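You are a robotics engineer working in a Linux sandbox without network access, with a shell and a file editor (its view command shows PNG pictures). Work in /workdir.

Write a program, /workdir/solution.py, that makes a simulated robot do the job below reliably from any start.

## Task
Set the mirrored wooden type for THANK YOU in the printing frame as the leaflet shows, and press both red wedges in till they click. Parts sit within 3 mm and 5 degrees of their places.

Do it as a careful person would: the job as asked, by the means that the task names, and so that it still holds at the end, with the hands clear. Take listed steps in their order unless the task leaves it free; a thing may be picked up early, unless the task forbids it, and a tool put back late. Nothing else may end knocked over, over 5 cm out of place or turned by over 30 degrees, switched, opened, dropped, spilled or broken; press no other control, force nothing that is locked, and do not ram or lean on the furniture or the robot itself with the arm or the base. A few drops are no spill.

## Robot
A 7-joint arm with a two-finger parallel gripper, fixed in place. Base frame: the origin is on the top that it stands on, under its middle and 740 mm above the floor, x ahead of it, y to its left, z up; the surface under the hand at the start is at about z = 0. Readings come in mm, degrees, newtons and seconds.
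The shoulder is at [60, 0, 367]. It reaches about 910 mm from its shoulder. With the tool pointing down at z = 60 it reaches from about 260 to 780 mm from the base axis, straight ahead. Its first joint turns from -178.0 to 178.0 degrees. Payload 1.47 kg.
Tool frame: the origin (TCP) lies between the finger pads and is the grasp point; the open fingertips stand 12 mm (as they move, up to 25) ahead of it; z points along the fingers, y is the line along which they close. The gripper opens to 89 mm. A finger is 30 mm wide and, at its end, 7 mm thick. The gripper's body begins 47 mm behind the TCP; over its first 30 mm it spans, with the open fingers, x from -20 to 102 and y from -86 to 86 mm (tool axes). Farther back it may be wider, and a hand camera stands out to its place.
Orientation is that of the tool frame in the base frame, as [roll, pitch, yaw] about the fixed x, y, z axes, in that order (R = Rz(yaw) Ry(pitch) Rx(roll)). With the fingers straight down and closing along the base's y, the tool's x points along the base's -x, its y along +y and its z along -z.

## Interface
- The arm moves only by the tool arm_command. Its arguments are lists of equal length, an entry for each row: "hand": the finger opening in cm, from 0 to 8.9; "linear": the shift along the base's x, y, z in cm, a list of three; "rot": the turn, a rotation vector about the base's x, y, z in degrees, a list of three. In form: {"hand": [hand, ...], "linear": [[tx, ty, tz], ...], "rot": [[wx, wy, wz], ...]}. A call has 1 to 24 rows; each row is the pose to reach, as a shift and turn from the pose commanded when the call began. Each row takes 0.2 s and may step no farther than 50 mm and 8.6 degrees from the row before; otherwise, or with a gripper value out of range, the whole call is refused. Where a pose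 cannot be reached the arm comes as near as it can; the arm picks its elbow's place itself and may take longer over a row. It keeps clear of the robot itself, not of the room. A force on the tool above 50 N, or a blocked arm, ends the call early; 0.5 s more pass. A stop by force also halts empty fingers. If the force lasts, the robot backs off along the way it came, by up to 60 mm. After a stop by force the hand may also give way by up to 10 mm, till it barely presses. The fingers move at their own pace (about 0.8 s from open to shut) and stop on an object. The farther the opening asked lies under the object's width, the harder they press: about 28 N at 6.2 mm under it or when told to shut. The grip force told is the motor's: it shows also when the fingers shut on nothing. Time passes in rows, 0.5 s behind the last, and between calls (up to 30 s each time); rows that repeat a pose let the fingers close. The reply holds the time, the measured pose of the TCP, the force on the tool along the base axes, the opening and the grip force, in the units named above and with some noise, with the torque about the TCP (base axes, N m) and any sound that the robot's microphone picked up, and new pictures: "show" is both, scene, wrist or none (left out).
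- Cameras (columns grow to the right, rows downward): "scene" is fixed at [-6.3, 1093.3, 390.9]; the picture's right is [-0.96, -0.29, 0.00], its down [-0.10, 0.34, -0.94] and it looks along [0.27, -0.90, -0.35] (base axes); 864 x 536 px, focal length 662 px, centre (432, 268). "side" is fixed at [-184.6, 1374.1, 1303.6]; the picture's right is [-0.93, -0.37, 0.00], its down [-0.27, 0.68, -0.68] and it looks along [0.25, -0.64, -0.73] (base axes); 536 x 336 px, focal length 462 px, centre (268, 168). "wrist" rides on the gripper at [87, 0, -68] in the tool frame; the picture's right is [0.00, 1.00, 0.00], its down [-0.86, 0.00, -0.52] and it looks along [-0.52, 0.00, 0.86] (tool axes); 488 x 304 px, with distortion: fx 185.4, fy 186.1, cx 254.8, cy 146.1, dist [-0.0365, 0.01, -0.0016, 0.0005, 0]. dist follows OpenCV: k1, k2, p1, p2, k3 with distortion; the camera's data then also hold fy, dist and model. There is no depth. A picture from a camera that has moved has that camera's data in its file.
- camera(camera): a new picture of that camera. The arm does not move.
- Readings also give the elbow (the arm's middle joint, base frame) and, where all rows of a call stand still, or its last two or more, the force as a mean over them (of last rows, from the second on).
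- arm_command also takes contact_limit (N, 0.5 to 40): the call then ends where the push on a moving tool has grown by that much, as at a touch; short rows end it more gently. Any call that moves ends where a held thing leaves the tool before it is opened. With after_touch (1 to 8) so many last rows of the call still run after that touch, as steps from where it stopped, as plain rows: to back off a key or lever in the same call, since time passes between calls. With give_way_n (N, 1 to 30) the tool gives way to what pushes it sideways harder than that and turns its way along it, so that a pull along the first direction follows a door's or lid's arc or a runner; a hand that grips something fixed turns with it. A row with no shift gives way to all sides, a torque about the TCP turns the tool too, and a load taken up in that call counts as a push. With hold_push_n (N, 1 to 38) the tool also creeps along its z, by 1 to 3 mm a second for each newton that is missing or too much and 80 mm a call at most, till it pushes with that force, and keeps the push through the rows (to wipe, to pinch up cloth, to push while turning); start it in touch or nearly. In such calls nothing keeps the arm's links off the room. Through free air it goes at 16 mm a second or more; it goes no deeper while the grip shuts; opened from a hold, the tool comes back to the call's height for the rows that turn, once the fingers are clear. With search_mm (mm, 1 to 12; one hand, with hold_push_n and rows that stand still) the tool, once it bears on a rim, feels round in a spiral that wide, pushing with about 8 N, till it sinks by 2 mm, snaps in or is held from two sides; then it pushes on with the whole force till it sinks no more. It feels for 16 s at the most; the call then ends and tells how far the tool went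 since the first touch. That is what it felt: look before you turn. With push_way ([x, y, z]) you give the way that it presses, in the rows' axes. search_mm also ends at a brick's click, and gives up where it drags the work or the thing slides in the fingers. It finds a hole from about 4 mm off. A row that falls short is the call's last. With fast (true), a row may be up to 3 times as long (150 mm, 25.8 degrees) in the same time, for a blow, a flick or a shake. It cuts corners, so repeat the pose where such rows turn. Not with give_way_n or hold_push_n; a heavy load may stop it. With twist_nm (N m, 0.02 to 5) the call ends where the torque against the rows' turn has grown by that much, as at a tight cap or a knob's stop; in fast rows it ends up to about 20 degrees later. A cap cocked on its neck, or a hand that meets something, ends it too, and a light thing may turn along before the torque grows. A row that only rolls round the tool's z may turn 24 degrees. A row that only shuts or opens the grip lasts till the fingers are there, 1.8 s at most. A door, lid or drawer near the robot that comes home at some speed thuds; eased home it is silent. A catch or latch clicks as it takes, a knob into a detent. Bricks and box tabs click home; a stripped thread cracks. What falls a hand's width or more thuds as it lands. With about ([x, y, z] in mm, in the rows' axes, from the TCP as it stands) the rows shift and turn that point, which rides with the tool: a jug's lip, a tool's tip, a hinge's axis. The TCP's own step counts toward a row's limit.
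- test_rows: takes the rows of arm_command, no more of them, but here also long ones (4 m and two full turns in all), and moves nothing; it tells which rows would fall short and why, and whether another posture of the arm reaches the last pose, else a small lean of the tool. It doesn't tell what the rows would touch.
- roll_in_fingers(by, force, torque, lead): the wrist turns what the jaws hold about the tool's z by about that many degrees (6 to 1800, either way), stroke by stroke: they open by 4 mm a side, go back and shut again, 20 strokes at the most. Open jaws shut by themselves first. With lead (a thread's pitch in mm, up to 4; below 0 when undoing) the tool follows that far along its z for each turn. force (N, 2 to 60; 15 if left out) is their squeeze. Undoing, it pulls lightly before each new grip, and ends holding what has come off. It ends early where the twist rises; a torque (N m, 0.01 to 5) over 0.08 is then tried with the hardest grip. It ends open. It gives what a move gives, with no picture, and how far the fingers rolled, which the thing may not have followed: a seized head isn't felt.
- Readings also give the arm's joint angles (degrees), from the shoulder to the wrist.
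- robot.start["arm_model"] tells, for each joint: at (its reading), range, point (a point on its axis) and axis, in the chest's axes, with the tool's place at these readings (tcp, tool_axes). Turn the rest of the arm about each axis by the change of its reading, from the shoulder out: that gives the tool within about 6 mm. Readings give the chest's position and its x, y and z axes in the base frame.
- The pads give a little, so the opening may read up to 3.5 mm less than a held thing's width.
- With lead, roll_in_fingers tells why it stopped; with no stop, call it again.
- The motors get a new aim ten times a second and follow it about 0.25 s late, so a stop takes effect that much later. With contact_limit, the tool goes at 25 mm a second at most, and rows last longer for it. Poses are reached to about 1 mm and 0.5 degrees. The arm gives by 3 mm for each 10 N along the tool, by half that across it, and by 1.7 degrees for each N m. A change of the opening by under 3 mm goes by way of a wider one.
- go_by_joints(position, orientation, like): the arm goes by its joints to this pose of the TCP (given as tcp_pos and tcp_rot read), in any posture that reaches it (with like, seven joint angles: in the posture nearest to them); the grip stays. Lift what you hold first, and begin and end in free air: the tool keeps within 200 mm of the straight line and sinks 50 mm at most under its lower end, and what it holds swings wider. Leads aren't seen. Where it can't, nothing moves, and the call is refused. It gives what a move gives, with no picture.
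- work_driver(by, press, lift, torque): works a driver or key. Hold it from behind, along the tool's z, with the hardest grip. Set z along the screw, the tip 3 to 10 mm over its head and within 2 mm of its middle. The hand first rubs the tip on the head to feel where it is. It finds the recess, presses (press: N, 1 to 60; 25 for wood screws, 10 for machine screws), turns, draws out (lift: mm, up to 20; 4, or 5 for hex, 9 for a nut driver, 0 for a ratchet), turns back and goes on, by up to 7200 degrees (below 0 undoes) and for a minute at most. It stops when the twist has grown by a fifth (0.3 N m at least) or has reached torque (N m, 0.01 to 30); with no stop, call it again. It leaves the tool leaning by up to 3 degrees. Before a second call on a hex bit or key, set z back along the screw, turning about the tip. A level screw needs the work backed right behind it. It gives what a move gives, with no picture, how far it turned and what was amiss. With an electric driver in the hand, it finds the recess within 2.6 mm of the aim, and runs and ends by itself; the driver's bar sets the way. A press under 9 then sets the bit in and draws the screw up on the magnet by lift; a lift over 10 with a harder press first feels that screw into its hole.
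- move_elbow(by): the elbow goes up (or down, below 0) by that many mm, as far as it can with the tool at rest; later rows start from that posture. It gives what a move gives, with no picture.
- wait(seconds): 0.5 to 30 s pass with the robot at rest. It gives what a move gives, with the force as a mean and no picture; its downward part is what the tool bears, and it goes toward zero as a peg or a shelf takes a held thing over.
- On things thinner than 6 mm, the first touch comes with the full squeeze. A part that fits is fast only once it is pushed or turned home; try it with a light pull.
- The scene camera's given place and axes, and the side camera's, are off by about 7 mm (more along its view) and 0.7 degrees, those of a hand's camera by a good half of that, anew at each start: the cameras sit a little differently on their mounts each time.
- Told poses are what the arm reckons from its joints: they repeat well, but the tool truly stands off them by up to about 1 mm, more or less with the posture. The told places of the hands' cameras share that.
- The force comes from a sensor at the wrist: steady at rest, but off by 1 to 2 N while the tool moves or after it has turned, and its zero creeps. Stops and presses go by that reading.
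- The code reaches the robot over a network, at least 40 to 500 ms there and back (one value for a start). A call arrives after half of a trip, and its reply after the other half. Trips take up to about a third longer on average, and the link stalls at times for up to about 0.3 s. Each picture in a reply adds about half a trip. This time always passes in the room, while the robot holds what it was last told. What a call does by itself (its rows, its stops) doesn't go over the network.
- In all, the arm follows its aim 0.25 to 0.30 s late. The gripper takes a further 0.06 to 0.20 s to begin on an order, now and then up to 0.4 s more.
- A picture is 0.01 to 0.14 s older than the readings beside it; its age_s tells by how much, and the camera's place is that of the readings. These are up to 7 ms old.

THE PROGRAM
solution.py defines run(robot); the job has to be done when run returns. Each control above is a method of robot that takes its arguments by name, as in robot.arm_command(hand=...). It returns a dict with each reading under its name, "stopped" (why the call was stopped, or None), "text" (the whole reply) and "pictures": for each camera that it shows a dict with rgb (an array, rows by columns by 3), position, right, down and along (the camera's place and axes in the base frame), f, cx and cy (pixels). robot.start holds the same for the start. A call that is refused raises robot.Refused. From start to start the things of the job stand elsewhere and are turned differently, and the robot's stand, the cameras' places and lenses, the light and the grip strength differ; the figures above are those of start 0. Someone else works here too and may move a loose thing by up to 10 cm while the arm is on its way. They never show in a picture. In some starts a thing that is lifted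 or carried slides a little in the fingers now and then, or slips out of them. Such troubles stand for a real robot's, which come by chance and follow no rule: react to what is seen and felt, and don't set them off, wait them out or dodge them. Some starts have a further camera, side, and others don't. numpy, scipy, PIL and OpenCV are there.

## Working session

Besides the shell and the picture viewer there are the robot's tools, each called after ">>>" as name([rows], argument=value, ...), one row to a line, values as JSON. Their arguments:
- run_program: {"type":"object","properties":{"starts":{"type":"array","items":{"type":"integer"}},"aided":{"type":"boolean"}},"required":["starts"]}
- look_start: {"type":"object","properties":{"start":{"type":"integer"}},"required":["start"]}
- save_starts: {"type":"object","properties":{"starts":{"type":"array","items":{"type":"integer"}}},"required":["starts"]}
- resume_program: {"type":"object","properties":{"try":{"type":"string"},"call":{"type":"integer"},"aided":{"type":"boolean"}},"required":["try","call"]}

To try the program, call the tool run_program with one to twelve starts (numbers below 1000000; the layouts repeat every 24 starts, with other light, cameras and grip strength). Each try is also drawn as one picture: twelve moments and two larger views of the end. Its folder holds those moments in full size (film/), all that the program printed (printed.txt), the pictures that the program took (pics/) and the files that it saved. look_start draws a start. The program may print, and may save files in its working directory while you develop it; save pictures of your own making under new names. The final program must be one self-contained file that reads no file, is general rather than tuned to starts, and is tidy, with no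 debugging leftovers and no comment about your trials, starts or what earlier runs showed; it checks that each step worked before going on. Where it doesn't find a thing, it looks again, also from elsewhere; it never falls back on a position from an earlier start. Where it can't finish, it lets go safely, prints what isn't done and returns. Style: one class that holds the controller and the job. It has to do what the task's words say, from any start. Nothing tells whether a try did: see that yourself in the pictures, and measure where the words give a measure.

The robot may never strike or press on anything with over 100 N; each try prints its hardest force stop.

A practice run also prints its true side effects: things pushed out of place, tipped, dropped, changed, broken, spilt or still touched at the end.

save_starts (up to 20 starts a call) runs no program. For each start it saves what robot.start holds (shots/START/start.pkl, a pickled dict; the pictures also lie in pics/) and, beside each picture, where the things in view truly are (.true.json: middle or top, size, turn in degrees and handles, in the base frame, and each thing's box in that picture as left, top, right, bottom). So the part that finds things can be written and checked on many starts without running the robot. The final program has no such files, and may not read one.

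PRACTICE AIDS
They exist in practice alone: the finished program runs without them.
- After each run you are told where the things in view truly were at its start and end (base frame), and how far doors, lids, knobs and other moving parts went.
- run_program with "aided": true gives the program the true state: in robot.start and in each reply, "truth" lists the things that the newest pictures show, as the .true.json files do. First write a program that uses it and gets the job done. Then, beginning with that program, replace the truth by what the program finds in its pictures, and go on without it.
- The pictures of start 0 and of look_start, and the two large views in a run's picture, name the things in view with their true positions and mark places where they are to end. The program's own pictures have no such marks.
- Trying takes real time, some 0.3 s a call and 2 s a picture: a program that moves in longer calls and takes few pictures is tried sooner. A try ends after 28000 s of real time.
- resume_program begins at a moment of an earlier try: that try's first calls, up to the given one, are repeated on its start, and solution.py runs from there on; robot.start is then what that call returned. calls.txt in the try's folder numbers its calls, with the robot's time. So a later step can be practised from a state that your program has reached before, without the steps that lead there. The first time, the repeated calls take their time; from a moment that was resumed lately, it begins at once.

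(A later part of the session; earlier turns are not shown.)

>>> run_program(starts=[15,16,20,3,9,10,21,22])

```text
start 15: the program ran to its end; ended at 426 s after 250 calls; force stops 0; side effects: none; picture: runs/015_start15/film.png
truly, at the start (base frame, mm): letter t block middle [472.0, 454.0, 12.0], turned -121.0 degrees; letter h block middle [530.0, 196.0, 12.0], turned -169.0 degrees; letter a block middle [601.0, 261.0, 12.0], turned -81.0 degrees; letter n block middle [394.0, 399.0, 12.0], turned 134.0 degrees; letter k block middle [642.0, 384.0, 12.0], turned 45.0 degrees; letter y block middle [317.0, 47.0, 12.0], turned -78.0 degrees; letter o block middle [568.0, 325.0, 12.0], turned 94.0 degrees; letter u block middle [687.0, 242.0, 12.0], turned 57.0 degrees; diamond block middle [243.0, 87.0, 12.0], turned -77.0 degrees; locking wedge middle [169.0, 58.0, 11.0], turned -155.0 degrees; locking wedge middle [415.0, 110.0, 11.0], turned -68.0 degrees; printing frame middle [371.0, 237.0, 9.0], turned -135.0 degrees; letter l block middle [152.0, 11.0, 12.0], turned -129.0 degrees
truly, at the end (base frame, mm): letter t block middle [341.0, 159.0, 20.0], turned -135.0 degrees; letter h block middle [364.0, 182.0, 20.0], turned -135.0 degrees; letter a block middle [388.0, 205.0, 20.0], turned -135.0 degrees; letter n block middle [412.0, 230.0, 20.0], turned 45.0 degrees; letter k block middle [435.0, 254.0, 20.0], turned -135.0 degrees; letter y block middle [295.0, 208.0, 20.0], turned -135.0 degrees; letter o block middle [319.0, 233.0, 20.0], turned 45.0 degrees; letter u block middle [343.0, 257.0, 20.0], turned -135.0 degrees; diamond block middle [377.0, 290.0, 20.0], turned -135.0 degrees; locking wedge middle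 [406.0, 319.0, 19.0], turned -135.0 degrees; locking wedge middle [453.0, 271.0, 19.0], turned -136.0 degrees; printing frame middle [371.0, 237.0, 9.0], turned -135.0 degrees; printing leaflet middle [526.0, -52.0, 133.0], turned -136.0 degrees; letter e block middle [596.0, 457.0, 12.0], turned -139.0 degrees; letter l block middle [152.0, 11.0, 12.0], turned -129.0 degrees
4), (640, 411), (474, 480), (660, 241)]
[378]   stock  2 leads [(660, 241), (474, 480), (640, 411), (566, 354), (598, 314), (684, 274), (147, 505)]
[386]   stock  2 leads [(147, 505), (684, 274), (598, 314), (566, 354), (640, 411), (474, 480), (660, 241)]
[386] examined wedge [384.6  45.   12. ] views 44 4 -> [386.3  46.4   9.5] up [  0.1  -0.3 100. ] yaw -157.74 q 1.13 1
[386] straighten [35.1, -1.9, -40.8, 168.1, -5.6, 13.3, 126.8]
[396]    -> [35.6, -16.7, 1.5, 127.0, 0.4, 69.6, 122.8]
[400]   stock  3 leads [(660, 241), (474, 480), (640, 411), (566, 354), (598, 314), (684, 274), (147, 505)]
[400] pick wedge [386.2  46.4  10.5] -157.74 tilt 0.00 1.13 open 55.00 twist -13.74 z [   0.    0. -100.] stage False
[411]   grip [ 0.2  0.7 -0.6] [-0.   1.4 -0. ] 0.93 (0, 0, 0)
[411]   frame [ 0.5  0.1 -1.4] 0.10 0.96
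[411]   seat room 3.04 aside 0
[416]   depth 5.60 [ 0.2  0.  -0.1]
[418]   !! t: 418.5; tcp_pos: [413.4, 326.3, 44.9]; tcp_rot: [179.9, 1.2, 44.6]; force: [-0.3, -0.2, 0.3]; torque: [0.08, -0.07, 0.01]; gripper_width: 38.9; finger_force: 24.6; joint angles: [50.7, 34.4, -7.1, 123.3, 9.6, 23.9, -8.7]; elbow: [196.9, 157.2, 579.0]; joints allow a turn about the tool's z of: [220.0, -210.0]; chest position: [0.0, 0.1, 367.1]; chest axes: [[1.0, 0.0, 0.0], [0.0, 1.0, 0.0], [0.0, 0.0, 1.0]]; heard: snap; stopped in row 7: the force on the tool changed by as much as was asked; the commanded pose now lies on the row's line, as far along as the tool got
[418]   home [-0.4 -0.2 -0.4] [-0.3 -0.2  0.3] snap
[422]   frame [ 0.1 -0.1 -1.5] 0.01 0.99
[422]   sits wedge 1.0
[424]   frame [-0.8  0.4 -1.3] -0.05 0.89
[424]   sits T [-0.8 -0.3] 0.87 0.89
[424]   frame [-0.   0.  -1.3] -0.00 0.94
[424]   sits H [-0.5  0.1] 0.30 0.94
[424]   frame [ 0.   0.  -1.3] 0.00 0.94
[424]   sits A [-0.3  0.3] 0.64 0.94
[424]   frame [ 0.  -0.  -1.3] -0.00 0.94
[424]   sits N [-0.1  0.2] 0.97 0.96
[424]   frame [ 0.  -0.  -1.3] -0.00 0.94
[424]   sits K [-0.1 -0.4] 0.33 0.93
[424]   frame [-0.   0.  -1.3] 0.00 0.94
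[424]   sits Y [-0.6 -0.2] 0.08 0.85
[424]   frame [ 0.  -0.  -1.3] -0.00 0.94
[424]   sits O [ 0.  -0.5] 0.49 0.95
[424]   frame [-0.   0.  -1.3] 0.00 0.94
[424]   sits U [ 0.2 -0.4] 0.20 0.94
[424]   frame [ 0.  -0.  -1.3] -0.00 0.94
[424]   sits D [0.9 0.2] 0.08 0.93
[424]   frame [-0.  -0.  -1.3] 0.00 0.94
[424]   sits wedge 1.0
[424]   frame [ 0.  -0.  -1.3] -0.00 0.94
[424]   sits wedge 1.0
THANK YOU is set and both wedges have clicked.
[426] cpu 27.77 views 48

start 16: the program ran to its end; ended at 459 s after 297 calls; force stops 0; side effects: none; picture: runs/015_start16/film.png
truly, at the start (base frame, mm): letter t block middle [296.0, 586.0, 12.0], turned 8.0 degrees; letter h block middle [189.0, 238.0, 12.0], turned 94.0 degrees; letter a block middle [261.0, 523.0, 12.0], turned -65.0 degrees; letter n block middle [28.0, 438.0, 12.0], turned -82.0 degrees; letter k block middle [137.0, 665.0, 12.0], turned 12.0 degrees; letter y block middle [66.0, 318.0, 12.0], turned -55.0 degrees; letter o block middle [238.0, 777.0, 12.0], turned -51.0 degrees; letter u block middle [303.0, 678.0, 12.0], turned 79.0 degrees; diamond block middle [349.0, 265.0, 12.0], turned 43.0 degrees; locking wedge middle [312.0, 373.0, 11.0], turned 80.0 degrees; locking wedge middle [208.0, 344.0, 11.0], turned -112.0 degrees; printing frame middle [145.0, 480.0, 9.0], turned -90.0 degrees; letter l block middle [150.0, 165.0, 12.0], turned -84.0 degrees; letter e block middle [148.0, 795.0, 12.0], turned -94.0 degrees
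truly, at the end (base frame, mm): letter t block middle [178.0, 404.0, 20.0], turned -90.0 degrees; letter h block middle [178.0, 436.0, 20.0], turned 90.0 degrees; letter a block middle [178.0, 469.0, 20.0], turned -90.0 degrees; letter n block middle [179.0, 504.0, 20.0], turned -90.0 degrees; letter k block middle [179.0, 537.0, 20.0], turned -90.0 degrees; letter y block middle [112.0, 406.0, 20.0], turned -90.0 degrees; letter o block middle [112.0, 441.0, 20.0], turned -90.0 degrees; letter u block middle [111.0, 474.0, 20.0], turned -90.0 degrees; diamond block middle [112.0, 521.0, 20.0], turned 90.0 degrees; locking wedge middle [179.0, 562.0, 19.0], turned 90.0 degrees; locking wedge middle [112.0, 562.0, 19.0], turned -90.0 degrees; printing frame middle [145.0, 480.0, 9.0], turned -90.0 degrees; letter e block middle [148.0, 795.0, 12.0], turned -94.0 degrees; printing leaflet middle [494.0, 539.0, 133.0], turned -90.0 degrees; letter l block middle [150.0, 165.0, 12.0], turned -84.0 degrees
 5 1 9
[403]   stock  2 leads [(129, 818), (215, 802), (284, 700), (277, 609), (172, 259)]
[408]   stock  2 leads [(172, 259), (277, 609), (284, 700), (215, 802), (129, 818)]
[412]   stock  2 leads [(129, 818), (215, 802), (284, 700), (277, 609), (172, 259)]
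[415]   stock  2 leads [(172, 259), (277, 609), (284, 700), (215, 802), (129, 818)]
[420]   stock  2 leads [(129, 818), (215, 802), (284, 700), (277, 609), (172, 259)]
[420] examined wedge [286.8 344.8  12. ] views 53 4 -> [287.2 346.    9.8] up [  0.5   0.  100. ] yaw -123.79 q 1.13 1
[420] straighten [106.7, 18.4, -52.7, 149.4, 38.4, 23.9, 98.0]
[429]    -> [81.2, 2.0, -1.3, 107.6, 0.0, 70.5, 125.9]
[433]   stock  3 leads [(172, 259), (277, 609), (284, 700), (215, 802), (129, 818)]
[433] pick wedge [287.2 346.   10.5] -123.79 tilt 0.00 1.13 open 55.00 twist 0.48 z [   0.    0. -100.] stage False
[444]   grip [-1.9 -0.2  0.7] [0. 0. 0.] 0.86 (0, 0, 0)
[444]   frame [ 0.1  0.6 -1. ] -0.06 0.98
[444]   seat room 1.37 aside 0
[449]   depth 5.96 [-0.4  0.2  0. ]
[451]   !! t: 451.2; tcp_pos: [111.6, 572.1, 44.5]; tcp_rot: [179.9, 0.1, 90.0]; force: [-2.8, -2.1, 9.1]; torque: [-0.08, -0.08, -0.03]; gripper_width: 39.2; finger_force: 23.6; joint angles: [77.0, 46.0, 8.4, 101.0, -11.0, 34.0, 2.0]; elbow: [108.0, 242.0, 533.1]; joints allow a turn about the tool's z of: [210.0, -200.0]; chest position: [-0.1, -0.4, 367.0]; chest axes: [[1.0, 0.0, 0.0], [0.0, 1.0, 0.0002], [0.0, -0.0002, 1.0]]; heard: snap
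[451]   home [-1.6 -0.8  0.7] [-2.8 -2.1  9.1] snap
[455]   frame [ 0.3 -0.4 -1.4] 0.02 1.00
[455]   sits wedge 1.0
[456]   frame [-0.6  0.1 -1.3] -0.02 0.89
[456]   sits T [-0.4 -0.8] 1.27 0.90
[456]   frame [ 0.   0.  -1.3] 0.00 0.93
[456]   sits H [-0.3 -0.4] 0.50 0.95
[456]   frame [ 0.   0.  -1.3] -0.00 0.93
[456]   sits A [-0.2 -0.4] 0.99 0.96
[456]   frame [-0.  -0.  -1.3] -0.00 0.93
[456]   sits N [-0.3 -0.5] 1.20 0.95
[456]   frame [-0.   0.  -1.3] 0.00 0.93
[456]   sits K [-0.3 -0.4] 0.27 0.94
[456]   frame [ 0.  -0.  -1.3] 0.00 0.93
[456]   sits Y [-0.1 -0.6] 0.48 0.85
[456]   frame [ 0.   0.  -1.3] 0.00 0.93
[456]   sits O [ 0.2 -0.2] 0.36 0.95
[456]   frame [ 0.   0.  -1.3] -0.00 0.93
[456]   sits U [ 0.1 -0.5] 0.35 0.95
[456]   frame [-0.   0.  -1.3] 0.00 0.93
[456]   sits D [ 0.7 -0.3] 0.15 0.94
[456]   frame [ 0.  -0.  -1.3] -0.00 0.93
[456]   sits wedge 1.0
[456]   frame [-0.   0.  -1.3] 0.00 0.93
[456]   sits wedge 1.0
THANK YOU is set and both wedges have clicked.
[459] cpu 26.83 views 57

start 20: the program ran to its end; ended at 523 s after 302 calls; force stops 0; side effects: none; picture: runs/015_start20/film.png
truly, at the start (base frame, mm): letter t block middle [280.0, 326.0, 12.0], turned -157.0 degrees; letter h block middle [807.0, 361.0, 12.0], turned 176.0 degrees; letter a block middle [168.0, 476.0, 12.0], turned 14.0 degrees; letter n block middle [461.0, 379.0, 12.0], turned -164.0 degrees; letter k block middle [340.0, 210.0, 12.0], turned 91.0 degrees; letter y block middle [656.0, 392.0, 12.0], turned 45.0 degrees; letter o block middle [366.0, 306.0, 12.0], turned -1.0 degrees; letter u block middle [123.0, 277.0, 12.0], turned 100.0 degrees; diamond block middle [754.0, 242.0, 12.0], turned -28.0 degrees; locking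 wedge middle [703.0, 338.0, 11.0], turned 79.0 degrees; locking wedge middle [540.0, 363.0, 11.0], turned -156.0 degrees; printing frame middle [520.0, 245.0, 9.0], turned 0.0 degrees; letter e block middle [205.0, 248.0, 12.0], turned -4.0 degrees; printing leaflet middle [512.0, 580.0, 133.0], turned -7.0 degrees
truly, at the end (base frame, mm): letter t block middle [596.0, 278.0, 20.0], turned 0.0 degrees; letter h block middle [564.0, 278.0, 20.0], turned 180.0 degrees; letter a block middle [531.0, 279.0, 20.0], turned 0.0 degrees; letter n block middle [496.0, 279.0, 20.0], turned 180.0 degrees; letter k block middle [463.0, 279.0, 20.0], turned 0.0 degrees; letter y block middle [594.0, 212.0, 20.0], turned 0.0 degrees; letter o block middle [559.0, 212.0, 20.0], turned 0.0 degrees; letter u block middle [526.0, 212.0, 20.0], turned 0.0 degrees; diamond block middle [478.0, 212.0, 20.0], turned 0.0 degrees; locking wedge middle [438.0, 278.0, 19.0], turned 0.0 degrees; locking wedge middle [438.0, 211.0, 19.0], turned 180.0 degrees; printing frame middle [520.0, 245.0, 9.0], turned 0.0 degrees; letter e block middle [205.0, 248.0, 12.0], turned -4.0 degrees; printing leaflet middle [512.0, 580.0, 133.0], turned -7.0 degrees; letter l block middle [835.0, 250.0, 12.0], turned 6.0 degrees
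7, 44.7]; tcp_rot: [179.9, 0.5, -0.3]; force: [-4.4, -3.6, 8.5]; torque: [0.07, -0.09, 0.0]; gripper_width: 38.8; finger_force: 25.1; joint angles: [37.1, 31.8, 0.0, 128.4, 0.8, 20.2, 36.7]; elbow: [219.1, 120.1, 588.1]; joints allow a turn about the tool's z of: [180.0, -260.0]; chest position: [-0.0, 0.1, 366.9]; chest axes: [[1.0, 0.0, 0.0001], [0.0, 1.0, 0.0001], [-0.0001, -0.0001, 1.0]]; heard: snap
[482]   home [-0.3 -0.2 -0.7] [-4.4 -3.6  8.5] snap
[486]   frame [ 0.1 -0.  -0.3] -0.11 1.00
[486]   sits wedge 1.0
[489]   stock w(541,363,0.98) 3 leads [(414, 237), (254, -133), (807, 361)]
[489] pick wedge [540.5 362.7  10.5] 24.85 tilt 0.00 0.98 open 55.00 twist 12.40 z [   0.    0. -100.] stage False
[500]   grip [-0.5 -0.4 -0.9] [ 0.  -1.  -0.4] 0.98 (0, 0, 0)
[500]   frame [-0.1 -0.2 -0.5] -0.03 1.00
[500]   seat room 1.89 aside 0
[505]   depth 6.32 [0.  0.3 0.1]
[507]   !! t: 507.3; tcp_pos: [428.3, 211.5, 44.7]; tcp_rot: [180.0, 0.9, -0.1]; force: [-3.7, -2.0, 8.7]; torque: [-0.02, -0.13, 0.02]; gripper_width: 38.8; finger_force: 25.3; joint angles: [29.8, 28.1, 0.1, 136.1, 1.3, 16.6, 28.7]; elbow: [220.0, 92.2, 601.2]; joints allow a turn about the tool's z of: [190.0, -250.0]; chest position: [-0.0, 0.1, 366.9]; chest axes: [[1.0, 0.0, 0.0001], [0.0, 1.0, 0.0001], [-0.0001, -0.0001, 1.0]]; heard: snap
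[507]   home [ 0.  -0.2 -0.8] [-3.7 -2.   8.7] snap
[511]   frame [ 0.3  0.1 -0.5] 0.11 1.00
[511]   sits wedge 1.0
[513]   frame [-0.2  0.4 -0.7] -0.08 1.00
[513]   sits T [-0.1 -0.3] 0.23 0.98
[513]   frame [-0.   0.  -0.7] -0.00 1.00
[513]   sits H [-0.2 -0.1] 0.17 0.97
[513]   frame [-0.   0.  -0.7] -0.00 1.00
[513]   sits A [-0.   0.5] 0.06 0.95
[513]   frame [ 0.  -0.  -0.7] -0.00 1.00
[513]   sits N [0.1 0.8] 0.08 0.93
[513]   frame [-0.   0.  -0.7] 0.00 1.00
[513]   sits K [-0.6  0.7] 1.19 0.91
[513]   frame [-0.  -0.  -0.7] 0.00 1.00
[513]   sits Y [ 0.3 -0. ] 0.27 0.95
[513]   frame [ 0.   0.  -0.7] -0.00 1.00
[513]   sits O [0.6 0.3] 1.37 0.97
[513]   frame [-0.  -0.  -0.7] -0.00 1.00
[513]   sits U [0.3 0.4] 0.38 0.96
[513]   frame [ 0.   0.  -0.7] 0.00 1.00
[513]   sits D [0.4 0.2] 1.30 0.95
[513]   frame [-0.  -0.  -0.7] 0.00 1.00
[513]   sits wedge 0.8349294
[518]   frame [ 0.1 -4.1 -1. ] 0.00 0.83
[518]   sits wedge 0.92203254
[518]   frame [-0.1  4.  -0.6] 0.03 1.00
[518]   sits wedge 0.71648186
[520]   frame [ 0.3  0.1 -0.7] -0.00 0.93
[520]   sits wedge 1.0
THANK YOU is set and both wedges have clicked.
[523] cpu 35.68 views 58

start 3: the program ran to its end; ended at 446 s after 279 calls; force stops 0; side effects: none; picture: runs/015_start3/film.png
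truly, at the start (base frame, mm): letter t block middle [219.0, 661.0, 12.0], turned 105.0 degrees; letter h block middle [246.0, 399.0, 12.0], turned -136.0 degrees; letter a block middle [193.0, 594.0, 12.0], turned -66.0 degrees; letter n block middle [-16.0, 514.0, 12.0], turned -70.0 degrees; letter k block middle [75.0, 602.0, 12.0], turned 75.0 degrees; letter y block middle [244.0, 143.0, 12.0], turned -176.0 degrees; letter o block middle [289.0, 722.0, 12.0], turned -91.0 degrees; letter u block middle [237.0, 470.0, 12.0], turned -162.0 degrees; diamond block middle [134.0, 251.0, 12.0], turned -73.0 degrees; locking wedge middle [250.0, 309.0, 11.0], turned 104.0 degrees; locking wedge middle [199.0, 255.0, 11.0], turned 155.0 degrees; printing frame middle [95.0, 430.0, 9.0], turned -90.0 degrees; printing leaflet middle [413.0, 427.0, 133.0], turned -87.0 degrees; letter l block middle [100.0, 115.0, 12.0], turned -84.0 degrees
truly, at the end (base frame, mm): letter t block middle [129.0, 354.0, 20.0], turned -90.0 degrees; letter h block middle [129.0, 386.0, 20.0], turned -90.0 degrees; letter a block middle [129.0, 419.0, 20.0], turned -90.0 degrees; letter n block middle [128.0, 454.0, 20.0], turned -90.0 degrees; letter k block middle [129.0, 487.0, 20.0], turned -90.0 degrees; letter y block middle [62.0, 356.0, 20.0], turned -90.0 degrees; letter o block middle [62.0, 391.0, 20.0], turned -90.0 degrees; letter u block middle [62.0, 424.0, 20.0], turned -90.0 degrees; diamond block middle [62.0, 471.0, 20.0], turned -90.0 degrees; locking wedge middle [129.0, 512.0, 19.0], turned 90.0 degrees; locking wedge middle [62.0, 512.0, 19.0], turned -90.0 degrees; printing frame middle [95.0, 430.0, 9.0], turned -90.0 degrees; printing leaflet middle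 [413.0, 427.0, 133.0], turned -87.0 degrees; letter e block middle [98.0, 745.0, 12.0], turned -94.0 degrees; letter l block middle [100.0, 115.0, 12.0], turned -84.0 degrees
0.1, 9.4]; torque: [0.0, -0.03, -0.02]; gripper_width: 39.3; finger_force: 25.2; joint angles: [69.9, 40.6, 12.3, 112.5, -16.6, 29.0, 3.8]; elbow: [128.1, 219.0, 556.0]; joints allow a turn about the tool's z of: [220.0, -210.0]; chest position: [0.1, -0.2, 367.0]; chest axes: [[1.0, 0.0, 0.0], [0.0, 1.0, 0.0002], [0.0, -0.0002, 1.0]]; heard: snap
[411]   home [-2.1 -0.3  1.4] [-1.3 -0.1  9.4] snap
[414]   frame [ 0.2  0.2 -0.5] 0.04 0.98
[414]   sits wedge 1.0
[419]   stock w(199,255,0.85) 2 leads [(-255, 343), (-288, 300), (97, 538), (246, 118), (136, 222), (-258, 207), (-250, 449), (188, 399), (161, 398)]
[419] pick wedge [198.7 255.   10.5] 155.43 tilt 0.00 0.85 open 55.00 twist 84.07 z [   0.    0. -100.] stage False
[431]   grip [-2.   0.2 -0.8] [0.  1.2 0. ] 0.87 (0, 0, 0)
[431]   frame [-0.1  0.1 -0.5] -0.06 0.97
[431]   seat room 1.64 aside 0
[436]   depth 6.28 [-0.1  0.5  0.1]
[438]   !! t: 438.1; tcp_pos: [61.4, 522.4, 45.7]; tcp_rot: [180.0, 1.2, 89.8]; force: [0.0, 0.7, 0.5]; torque: [-0.03, 0.05, 0.0]; gripper_width: 38.7; finger_force: 25.2; joint angles: [76.0, 40.0, 13.5, 113.2, -17.6, 29.9, 12.2]; elbow: [102.9, 224.0, 559.0]; joints allow a turn about the tool's z of: [210.0, -210.0]; chest position: [0.1, -0.1, 367.0]; chest axes: [[1.0, 0.0, 0.0], [0.0, 1.0, 0.0], [0.0, 0.0, 1.0]]; heard: snap; stopped in row 6: the force on the tool changed by as much as was asked; the commanded pose now lies on the row's line, as far along as the tool got
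[438]   home [-0.8 -0.1  0.7] [0.  0.7 0.5] snap
[441]   frame [-0.2 -0.3 -0.5] 0.07 1.00
[441]   sits wedge 1.0
[443]   frame [-0.5  0.  -0.5] -0.01 0.89
[443]   sits T [ 0.5 -0.8] 1.19 0.88
[443]   frame [ 0.   0.  -0.5] 0.00 0.94
[443]   sits H [0.5 0.1] 0.31 0.95
[443]   frame [-0.  -0.  -0.5] -0.00 0.94
[443]   sits A [0.4 0.1] 0.62 0.96
[443]   frame [ 0.   0.  -0.5] 0.00 0.94
[443]   sits N [ 0.2 -0.4] 0.95 0.96
[443]   frame [-0.  -0.  -0.5] -0.00 0.94
[443]   sits K [ 0.1 -0.1] 0.33 0.95
[443]   frame [ 0.   0.  -0.5] 0.00 0.94
[443]   sits Y [ 0.8 -0.8] 0.27 0.86
[443]   frame [ 0.  -0.  -0.5] 0.00 0.94
[443]   sits O [ 1.  -0.4] 0.83 0.96
[443]   frame [ 0.   0.  -0.5] -0.00 0.94
[443]   sits U [ 0.9 -0.2] 0.24 0.95
[443]   frame [ 0.   0.  -0.5] 0.00 0.94
[443]   sits D [1.1 0.1] 0.06 0.94
[443]   frame [-0.  -0.  -0.5] 0.00 0.94
[443]   sits wedge 1.0
[443]   frame [-0.  -0.  -0.5] -0.00 0.94
[443]   sits wedge 1.0
THANK YOU is set and both wedges have clicked.
[446] cpu 25.01 views 49

start 9: the program ran to its end; ended at 486 s after 349 calls; force stops 0; side effects: none; picture: runs/015_start9/film.png
truly, at the start (base frame, mm): letter t block middle [92.0, 722.0, 12.0], turned 1.0 degrees; letter h block middle [95.0, 372.0, 12.0], turned -176.0 degrees; letter a block middle [181.0, 770.0, 12.0], turned 160.0 degrees; letter n block middle [24.0, 350.0, 12.0], turned -91.0 degrees; letter k block middle [222.0, 508.0, 12.0], turned 74.0 degrees; letter y block middle [319.0, 298.0, 12.0], turned -165.0 degrees; letter o block middle [285.0, 434.0, 12.0], turned 69.0 degrees; letter u block middle [274.0, 676.0, 12.0], turned -170.0 degrees; diamond block middle [136.0, 280.0, 12.0], turned 29.0 degrees; locking wedge middle [-28.0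, 580.0, 11.0], turned -154.0 degrees; locking wedge middle [-15.0, 661.0, 11.0], turned -82.0 degrees; printing frame middle [95.0, 530.0, 9.0], turned -90.0 degrees; letter l block middle [100.0, 215.0, 12.0], turned -84.0 degrees; letter e block middle [98.0, 845.0, 12.0], turned -94.0 degrees
truly, at the end (base frame, mm): letter t block middle [129.0, 454.0, 20.0], turned -90.0 degrees; letter h block middle [128.0, 486.0, 20.0], turned -90.0 degrees; letter a block middle [128.0, 519.0, 20.0], turned -90.0 degrees; letter n block middle [128.0, 554.0, 20.0], turned -90.0 degrees; letter k block middle [128.0, 587.0, 20.0], turned -90.0 degrees; letter y block middle [61.0, 456.0, 20.0], turned -90.0 degrees; letter o block middle [61.0, 491.0, 20.0], turned 90.0 degrees; letter u block middle [61.0, 524.0, 20.0], turned -90.0 degrees; diamond block middle [61.0, 571.0, 20.0], turned 90.0 degrees; locking wedge middle [62.0, 612.0, 19.0], turned -90.0 degrees; locking wedge middle [129.0, 612.0, 19.0], turned -90.0 degrees; printing frame middle [95.0, 530.0, 9.0], turned -90.0 degrees; printing leaflet middle [438.0, 561.0, 133.0], turned -86.0 degrees; letter e block middle [98.0, 845.0, 12.0], turned -94.0 degrees; letter l block middle [100.0, 215.0, 12.0], turned -84.0 degrees
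04 0.97
[451]   seat room 2.84 aside 0
[455]   depth 6.44 [ 0.4  0.  -0.4]
[457]   !! t: 457.2; tcp_pos: [129.1, 621.7, 44.5]; tcp_rot: [179.9, 0.9, 89.8]; force: [-1.3, -1.0, 5.0]; torque: [-0.01, -0.06, -0.02]; gripper_width: 38.9; finger_force: 19.5; joint angles: [63.3, 58.3, 26.8, 83.0, -31.9, 47.3, 11.6]; elbow: [162.2, 255.0, 481.0]; joints allow a turn about the tool's z of: [200.0, -200.0]; chest position: [-0.1, 0.0, 367.1]; chest axes: [[1.0, 0.0, 0.0], [0.0, 1.0, 0.0001], [0.0, -0.0001, 1.0]]; heard: snap
[457]   home [-1.   0.  -0.6] [-1.3 -1.   5. ] snap
[460]   frame [-0.1  0.3 -1.1] 0.01 1.00
[460]   sits wedge 1.0
[463]   stock w(-27,578,0.76) 2 leads [(-253, 500), (24, 349), (30, 569), (98, 221), (130, 370), (170, 328)]
[463] pick wedge [-27.  578.4  10.5] 26.14 tilt 0.00 0.76 open 55.00 twist 71.48 z [   0.    0. -100.] stage False
[473]   grip [-0.6  0.1  0.4] [0.  0.2 0. ] 0.92 (0, 0, 0)
[473]   frame [ 0.2  0.4 -1.8] -0.03 0.95
[473]   seat room 2.05 aside 0
[477]   depth 5.77 [-0.5  1.4  0.5]
[479]   !! t: 479.3; tcp_pos: [62.6, 621.7, 44.4]; tcp_rot: [-179.7, 0.1, 89.9]; force: [-1.3, 0.0, 6.4]; torque: [-0.01, 0.15, -0.01]; gripper_width: 38.9; finger_force: 20.2; joint angles: [69.0, 57.1, 26.4, 85.3, -31.3, 45.1, 17.6]; elbow: [135.1, 262.0, 486.1]; joints allow a turn about the tool's z of: [200.0, -210.0]; chest position: [-0.1, 0.0, 367.1]; chest axes: [[1.0, 0.0, 0.0], [0.0, 1.0, 0.0001], [0.0, -0.0001, 1.0]]; heard: snap
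[479]   home [-1.7 -0.3  0.2] [-1.3  0.   6.4] snap
[482]   frame [ 0.  -0.3 -1.5] 0.04 1.00
[482]   sits wedge 1.0
[484]   frame [-0.8 -0.1 -1.3] -0.04 0.89
[484]   sits T [-0.4 -0.5] 0.57 0.89
[484]   frame [ 0.  -0.  -1.3] -0.00 0.92
[484]   sits H [-0.3 -0.3] 0.07 0.95
[484]   frame [-0.   0.  -1.3] 0.00 0.92
[484]   sits A [-0.3 -0.2] 0.64 0.96
[484]   frame [-0.   0.  -1.3] 0.00 0.92
[484]   sits N [-0.3 -0.4] 0.76 0.95
[484]   frame [ 0.  -0.  -1.3] 0.00 0.92
[484]   sits K [-0.3 -0.4] 0.11 0.94
[484]   frame [-0.  -0.  -1.3] -0.00 0.92
[484]   sits Y [ 0.1 -0.7] 0.36 0.88
[484]   frame [-0.   0.  -1.3] 0.00 0.92
[484]   sits O [ 0.3 -0.4] 1.04 0.95
[484]   frame [ 0.  -0.  -1.3] -0.00 0.92
[484]   sits U [ 0.4 -0.5] 0.13 0.95
[484]   frame [-0.   0.  -1.3] 0.00 0.92
[484]   sits D [ 0.8 -0.3] 0.24 0.94
[484]   frame [ 0.   0.  -1.3] 0.00 0.92
[484]   sits wedge 1.0
[484]   frame [-0.  -0.  -1.3] -0.00 0.92
[484]   sits wedge 1.0
THANK YOU is set and both wedges have clicked.
[486] cpu 30.83 views 62

start 10: the program ran to its end; ended at 318 s after 186 calls; force stops 0; side effects: none; picture: runs/015_start10/film.png
truly, at the start (base frame, mm): letter t block middle [245.0, 575.0, 12.0], turned -131.0 degrees; letter h block middle [296.0, 242.0, 12.0], turned -164.0 degrees; letter a block middle [231.0, 641.0, 12.0], turned -155.0 degrees; letter n block middle [371.0, 366.0, 12.0], turned -167.0 degrees; letter k block middle [354.0, 615.0, 12.0], turned -19.0 degrees; letter y block middle [195.0, 212.0, 12.0], turned 46.0 degrees; letter o block middle [87.0, 628.0, 12.0], turned -52.0 degrees; letter u block middle [390.0, 687.0, 12.0], turned 48.0 degrees; diamond block middle [362.0, 458.0, 12.0], turned 114.0 degrees; locking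 wedge middle [411.0, 553.0, 11.0], turned -157.0 degrees; locking wedge middle [86.0, 430.0, 11.0], turned -149.0 degrees
truly, at the end (base frame, mm): letter t block middle [279.0, 354.0, 20.0], turned -90.0 degrees; letter h block middle [279.0, 386.0, 20.0], turned -90.0 degrees; letter a block middle [279.0, 419.0, 20.0], turned -89.0 degrees; letter n block middle [279.0, 455.0, 20.0], turned -89.0 degrees; letter k block middle [286.0, 504.0, 26.0], turned -87.0 degrees; letter y block middle [195.0, 212.0, 12.0], turned 46.0 degrees; letter o block middle [87.0, 628.0, 12.0], turned -52.0 degrees; letter u block middle [390.0, 687.0, 12.0], turned 48.0 degrees; diamond block middle [362.0, 458.0, 12.0], turned 114.0 degrees; locking wedge middle [411.0, 553.0, 11.0], turned -157.0 degrees; locking wedge middle [86.0, 430.0, 11.0], turned -149.0 degrees; printing frame middle [245.0, 430.0, 9.0], turned -90.0 degrees; printing leaflet middle [566.0, 426.0, 133.0], turned -90.0 degrees; letter e block middle [248.0, 745.0, 12.0], turned -94.0 degrees; letter l block middle [250.0, 115.0, 12.0], turned -84.0 degrees
53]   stock D(362,458,0.94) 8 leads [(266, 533), (287, 513), (318, 430), (334, 634), (367, 707), (213, 661), (229, 763), (70, 650), (-98, 567), (-115, 594), (303, 535)]
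[253] search K [318.2 431.   80.5] 10 1 8
[255]   stock D(363,458,0.93) 8 leads [(284, 517), (303, 535), (-115, 594), (-98, 567), (70, 650), (229, 763), (213, 661), (367, 707), (334, 634)]
[255] search K [303.8 535.1  82. ] 8 1 8
[257]   stock D(362,459,0.94) w(410,553,0.90) 8 leads [(334, 634), (367, 707), (213, 661), (229, 763), (70, 650), (-98, 567), (-115, 594), (284, 517)]
[259]   stock D(362,458,0.93) w(410,552,0.95) 8 leads [(284, 517), (-115, 594), (-98, 567), (70, 650), (229, 763), (213, 661), (367, 707), (334, 634)]
[263]   stock U(391,686,0.87) D(363,459,0.91) w(410,553,0.70) 8 leads [(281, 500), (334, 634), (367, 707), (213, 661), (229, 763), (70, 650), (-98, 567), (-115, 594)]
[267]   stock U(390,687,0.79) 8 leads [(293, 495), (-115, 594), (-98, 567), (70, 650), (229, 763), (213, 661), (367, 707), (334, 634)]
[271]   stock  8 leads [(334, 634), (367, 707), (213, 661), (229, 763), (70, 650), (-98, 567), (-115, 594), (293, 495)]
[271] examined K [286.1 511.   12. ] views 46 4 -> [286.5 504.6  24.6] up [ 3.2 32.2 94.6] yaw -87.61 q 0.74 4
K: no grasp reaches the piece.
[285]   stock  8 leads [(291, 512), (210, 481), (-115, 594), (-98, 567), (70, 650), (229, 763), (213, 661), (367, 707), (334, 634)]
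[285] search K [211.  481.9  80.1] 8 1 8
[286]   stock O(88,628,0.88) w(87,432,1.00) 8 leads [(292, 511), (334, 634), (367, 707), (213, 661), (229, 763), (70, 650), (-98, 567), (-115, 594)]
[286] search K [292.2 511.9  12. ] 7 1 8
[289]   stock D(362,459,0.92) 8 leads [(-115, 594), (-98, 567), (70, 650), (229, 763), (213, 661), (367, 707), (334, 634)]
[290]   stock  8 leads [(334, 634), (367, 707), (213, 661), (229, 763), (70, 650), (-98, 567), (-115, 594)]
[295]   stock U(390,687,0.79) 8 leads [(-115, 594), (-98, 567), (70, 650), (229, 763), (213, 661), (367, 707), (334, 634)]
[299]   stock U(390,686,0.87) D(363,459,0.92) w(410,552,0.70) 8 leads [(334, 634), (367, 707), (213, 661), (229, 763), (70, 650), (-98, 567), (-115, 594)]
[303]   stock D(362,458,0.94) 8 leads [(-115, 594), (-98, 567), (70, 650), (229, 763), (213, 661), (367, 707), (334, 634)]
[303] examined K [289.5 508.8  12. ] views 53 4 -> [286.3 504.6  24.5] up [ 2.6 32.9 94.4] yaw -88.22 q 0.77 5
K: no grasp reaches the piece.
Not done: K could not be set. Still to set: K, Y, O, U, D, wedge, wedge.
[318] cpu 80.53 views 53

start 21: the program ran to its end; ended at 355 s after 252 calls; force stops 0; side effects: none; picture: runs/015_start21/film.png
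truly, at the start (base frame, mm): letter t block middle [461.0, -344.0, 12.0], turned 50.0 degrees; letter h block middle [99.0, -288.0, 12.0], turned -161.0 degrees; letter a block middle [557.0, -325.0, 12.0], turned -90.0 degrees; letter n block middle [196.0, -64.0, 12.0], turned 105.0 degrees; letter k block middle [384.0, -83.0, 12.0], turned -174.0 degrees; letter y block middle [173.0, -422.0, 12.0], turned -98.0 degrees; letter o block middle [706.0, -314.0, 12.0], turned 117.0 degrees; letter u block middle [380.0, -401.0, 12.0], turned 161.0 degrees; diamond block middle [14.0, -324.0, 12.0], turned -59.0 degrees; locking wedge middle [64.0, -399.0, 11.0], turned 19.0 degrees; locking wedge middle [264.0, -389.0, 11.0], turned 34.0 degrees; letter e block middle [595.0, -248.0, 12.0], turned 176.0 degrees; printing frame middle [280.0, -245.0, 9.0], turned -180.0 degrees
truly, at the end (base frame, mm): letter t block middle [204.0, -279.0, 20.0], turned 180.0 degrees; letter h block middle [236.0, -279.0, 20.0], turned 180.0 degrees; letter a block middle [269.0, -279.0, 20.0], turned 180.0 degrees; letter n block middle [304.0, -278.0, 20.0], turned 180.0 degrees; letter k block middle [337.0, -279.0, 20.0], turned 180.0 degrees; letter y block middle [206.0, -211.0, 20.0], turned -180.0 degrees; letter o block middle [241.0, -212.0, 20.0], turned 180.0 degrees; letter u block middle [274.0, -212.0, 20.0], turned 180.0 degrees; diamond block middle [321.0, -211.0, 20.0], turned 0.0 degrees; locking wedge middle [362.0, -278.0, 19.0], turned 0.0 degrees; locking wedge middle [362.0, -211.0, 19.0], turned 0.0 degrees; printing frame middle [280.0, -245.0, 9.0], turned -180.0 degrees; letter e block middle [595.0, -248.0, 12.0], turned 176.0 degrees; printing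 leaflet middle [230.0, -586.0, 133.0], turned 174.0 degrees; letter l block middle [-35.0, -250.0, 12.0], turned -174.0 degrees
cp_rot: [180.0, -0.8, -0.2]; force: [1.4, 3.4, 10.8]; torque: [0.12, 0.09, -0.04]; gripper_width: 38.7; finger_force: 25.4; joint angles: [-36.5, 27.2, -3.9, 138.5, 9.6, 13.8, -49.1]; elbow: [202.8, -109.9, 604.1]; joints allow a turn about the tool's z of: [270.0, -180.0]; chest position: [0.0, 0.1, 367.1]; chest axes: [[1.0, 0.0, 0.0001], [0.0, 1.0, -0.0001], [-0.0001, 0.0001, 1.0]]; heard: snap
[320]   home [-1.7 -0.2  0.7] [ 1.4  3.4 10.8] snap
[324]   frame [ 0.1  0.2 -0.8] -0.03 1.00
[324]   sits wedge 1.0
[326]   stock w(264,-388,1.00) 3 leads [(386, -252)]
[326] pick wedge [ 264.  -387.8   10.5] 33.97 tilt 0.00 1.00 open 55.00 twist -94.91 z [   0.    0. -100.] stage False
[335]   grip [-0.6 -1.2  0.7] [-0.  -1.3 -0. ] 0.94 (0, 0, 0)
[335]   frame [ 0.1 -0.1 -1.1] -0.03 0.99
[335]   seat room 1.22 aside 0
[339]   depth -0.28 [1.1 0.2 0.3]
[341]   grip [-0.6 -0.3  0.3] [-0.  -0.2 -0.1] 0.95 (0, 0, 0)
[341]   frame [-0.3 -0.  -1. ] 0.01 0.98
[341]   seat room 0.88 aside 0
[345]   depth 5.28 [2.4 1.  1.5]
[347]   !! t: 347.4; tcp_pos: [371.9, -211.0, 44.6]; tcp_rot: [180.0, -1.5, 0.1]; force: [1.2, 3.9, 13.5]; torque: [0.08, 0.17, -0.06]; gripper_width: 38.7; finger_force: 25.7; joint angles: [-30.6, 23.4, -1.9, 147.3, 10.7, 8.2, -43.0]; elbow: [201.0, -85.2, 614.8]; joints allow a turn about the tool's z of: [260.0, -190.0]; chest position: [-0.1, 0.1, 367.1]; chest axes: [[1.0, 0.0, 0.0002], [0.0, 1.0, -0.0001], [-0.0002, 0.0001, 1.0]]; heard: snap
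[347]   home [-2.  -0.8  1.3] [ 1.2  3.9 13.5] snap
[351]   frame [ 0.1  0.1 -1.1] 0.03 1.00
[351]   sits wedge 1.0
[353]   frame [-0.3  0.  -1.1] 0.04 0.89
[353]   sits T [0.1 0. ] 0.37 0.91
[353]   frame [ 0.   0.  -1.1] 0.01 0.92
[353]   sits H [0.  0.4] 0.06 0.95
[353]   frame [ 0.  -0.  -1.1] -0.00 0.92
[353]   sits A [-0.2  0.2] 0.11 0.96
[353]   frame [ 0.  -0.  -1.1] -0.00 0.92
[353]   sits N [-0.2 -0.2] 0.65 0.96
[353]   frame [-0.  -0.  -1.1] 0.00 0.92
[353]   sits K [-0.3  0.1] 0.13 0.95
[353]   frame [-0.   0.  -1.1] -0.00 0.92
[353]   sits Y [ 0.5 -1.2] 0.41 0.85
[353]   frame [-0.   0.  -1.1] 0.00 0.92
[353]   sits O [ 0.5 -0.3] 0.37 0.95
[353]   frame [-0.  -0.  -1.1] -0.00 0.92
[353]   sits U [ 0.3 -0.1] 0.38 0.94
[353]   frame [ 0.  -0.  -1.1] -0.00 0.92
[353]   sits D [ 0.7 -0.1] 0.29 0.93
[353]   frame [ 0.   0.  -1.1] 0.00 0.92
[353]   sits wedge 1.0
[353]   frame [ 0.  -0.  -1.1] -0.00 0.92
[353]   sits wedge 1.0
THANK YOU is set and both wedges have clicked.
[355] cpu 21.96 views 45

start 22: the program ran to its end; ended at 360 s after 240 calls; force stops 0; side effects: none; picture: runs/015_start22/film.png
truly, at the start (base frame, mm): letter t block middle [175.0, 363.0, 12.0], turned 81.0 degrees; letter h block middle [461.0, 282.0, 12.0], turned -63.0 degrees; letter a block middle [342.0, 115.0, 12.0], turned 111.0 degrees; letter n block middle [682.0, 9.0, 12.0], turned 29.0 degrees; letter k block middle [337.0, 216.0, 12.0], turned -140.0 degrees; letter y block middle [653.0, 337.0, 12.0], turned 72.0 degrees; letter o block middle [428.0, 33.0, 12.0], turned -165.0 degrees; letter u block middle [342.0, 317.0, 12.0], turned 39.0 degrees; diamond block middle [549.0, 291.0, 12.0], turned 109.0 degrees; locking wedge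 middle [239.0, 294.0, 11.0], turned -164.0 degrees; locking wedge middle [725.0, 279.0, 11.0], turned -67.0 degrees; printing frame middle [520.0, 145.0, 9.0], turned 0.0 degrees; letter e block middle [205.0, 148.0, 12.0], turned -4.0 degrees; printing leaflet middle [437.0, 497.0, 133.0], turned 0.0 degrees
truly, at the end (base frame, mm): letter t block middle [596.0, 179.0, 20.0], turned 0.0 degrees; letter h block middle [564.0, 179.0, 20.0], turned 0.0 degrees; letter a block middle [531.0, 179.0, 20.0], turned 0.0 degrees; letter n block middle [496.0, 179.0, 20.0], turned 0.0 degrees; letter k block middle [463.0, 179.0, 20.0], turned 0.0 degrees; letter y block middle [594.0, 112.0, 20.0], turned 0.0 degrees; letter o block middle [559.0, 112.0, 20.0], turned 180.0 degrees; letter u block middle [526.0, 112.0, 20.0], turned 0.0 degrees; diamond block middle [478.0, 112.0, 20.0], turned 180.0 degrees; locking wedge middle [438.0, 111.0, 19.0], turned 180.0 degrees; locking wedge middle [438.0, 178.0, 19.0], turned 180.0 degrees; printing frame middle [520.0, 145.0, 9.0], turned 0.0 degrees; letter e block middle [205.0, 148.0, 12.0], turned -4.0 degrees; printing leaflet middle [437.0, 497.0, 133.0], turned 0.0 degrees; letter l block middle [835.0, 150.0, 12.0], turned 6.0 degrees
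side 0
[325]   depth 6.27 [ 0.   0.1 -0.1]
[327]   !! t: 327.4; tcp_pos: [428.7, 178.4, 44.8]; tcp_rot: [-179.9, 0.3, 0.1]; force: [-4.5, -2.5, 9.1]; torque: [-0.07, -0.02, -0.18]; gripper_width: 38.8; finger_force: 24.4; joint angles: [26.1, 26.4, -0.2, 139.8, 1.2, 14.0, 24.7]; elbow: [219.2, 77.9, 605.8]; joints allow a turn about the tool's z of: [200.0, -250.0]; chest position: [-0.1, -0.0, 367.0]; chest axes: [[1.0, 0.0, 0.0001], [0.0, 1.0, 0.0001], [-0.0001, -0.0001, 1.0]]; heard: snap
[327]   home [-0.6 -0.2 -0.4] [-4.5 -2.5  9.1] snap
[330]   frame [-0.  -0.3 -0.5] -0.08 1.00
[330]   sits wedge 1.0
[333]   stock E(205,149,0.84) w(239,294,1.00) 3 leads [(434, -210)]
[333] pick wedge [239.1 294.3  10.5] 15.99 tilt 0.00 1.00 open 55.00 twist 43.83 z [   0.    0. -100.] stage False
[342]   grip [-0.6  0.4 -0.8] [-0.  -0.   0.2] 1.00 (0, 0, 0)
[342]   frame [ 0.   0.2 -0.8] 0.04 1.00
[342]   seat room 2.09 aside 0
[346]   depth 5.83 [ 0.  -0.1  0. ]
[348]   !! t: 348.5; tcp_pos: [428.4, 111.2, 44.5]; tcp_rot: [180.0, 0.0, -0.1]; force: [-3.4, -0.8, 8.2]; torque: [-0.07, 0.01, -0.01]; gripper_width: 38.8; finger_force: 25.1; joint angles: [17.0, 24.2, -0.1, 144.9, 0.0, 11.0, 16.9]; elbow: [221.1, 49.3, 613.1]; joints allow a turn about the tool's z of: [210.0, -240.0]; chest position: [-0.1, -0.0, 367.0]; chest axes: [[1.0, 0.0, 0.0001], [0.0, 1.0, 0.0], [-0.0001, 0.0, 1.0]]; heard: snap
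[348]   home [ 0.3 -0.2 -0.6] [-3.4 -0.8  8.2] snap
[352]   frame [-0.1 -0.  -0.7] 0.03 1.00
[352]   sits wedge 1.0
[354]   frame [ 0.1 -0.  -0.9] -0.03 1.00
[354]   sits T [-0.   0.3] 0.00 0.98
[354]   frame [-0.  -0.  -0.9] 0.00 1.00
[354]   sits H [0.  0.4] 0.17 0.98
[354]   frame [ 0.   0.  -0.9] -0.00 1.00
[354]   sits A [0.1 0.4] 0.29 0.95
[354]   frame [ 0.   0.  -0.9] 0.00 1.00
[354]   sits N [0.3 0.6] 0.05 0.93
[354]   frame [-0.   0.  -0.9] -0.00 1.00
[354]   sits K [-0.2  0.2] 0.47 0.90
[354]   frame [-0.  -0.  -0.9] -0.00 1.00
[354]   sits Y [0.3 0.1] 0.00 0.97
[354]   frame [ 0.   0.  -0.9] -0.00 1.00
[354]   sits O [0.6 0.3] 0.67 0.98
[354]   frame [ 0.  -0.  -0.9] -0.00 1.00
[354]   sits U [0.6 0.2] 0.27 0.96
[354]   frame [-0.   0.  -0.9] 0.00 1.00
[354]   sits D [0.3 0.2] 0.64 0.95
[354]   frame [ 0.   0.  -0.9] -0.00 1.00
[354]   sits wedge 0.9155746
[354]   frame [ 0.  -0.  -0.9] 0.00 1.00
[354]   sits wedge 0.7253024
[358]   frame [ 0.  -0.2 -0.4] 0.03 0.88
[358]   sits wedge 1.0
THANK YOU is set and both wedges have clicked.
[360] cpu 29.41 views 49
```

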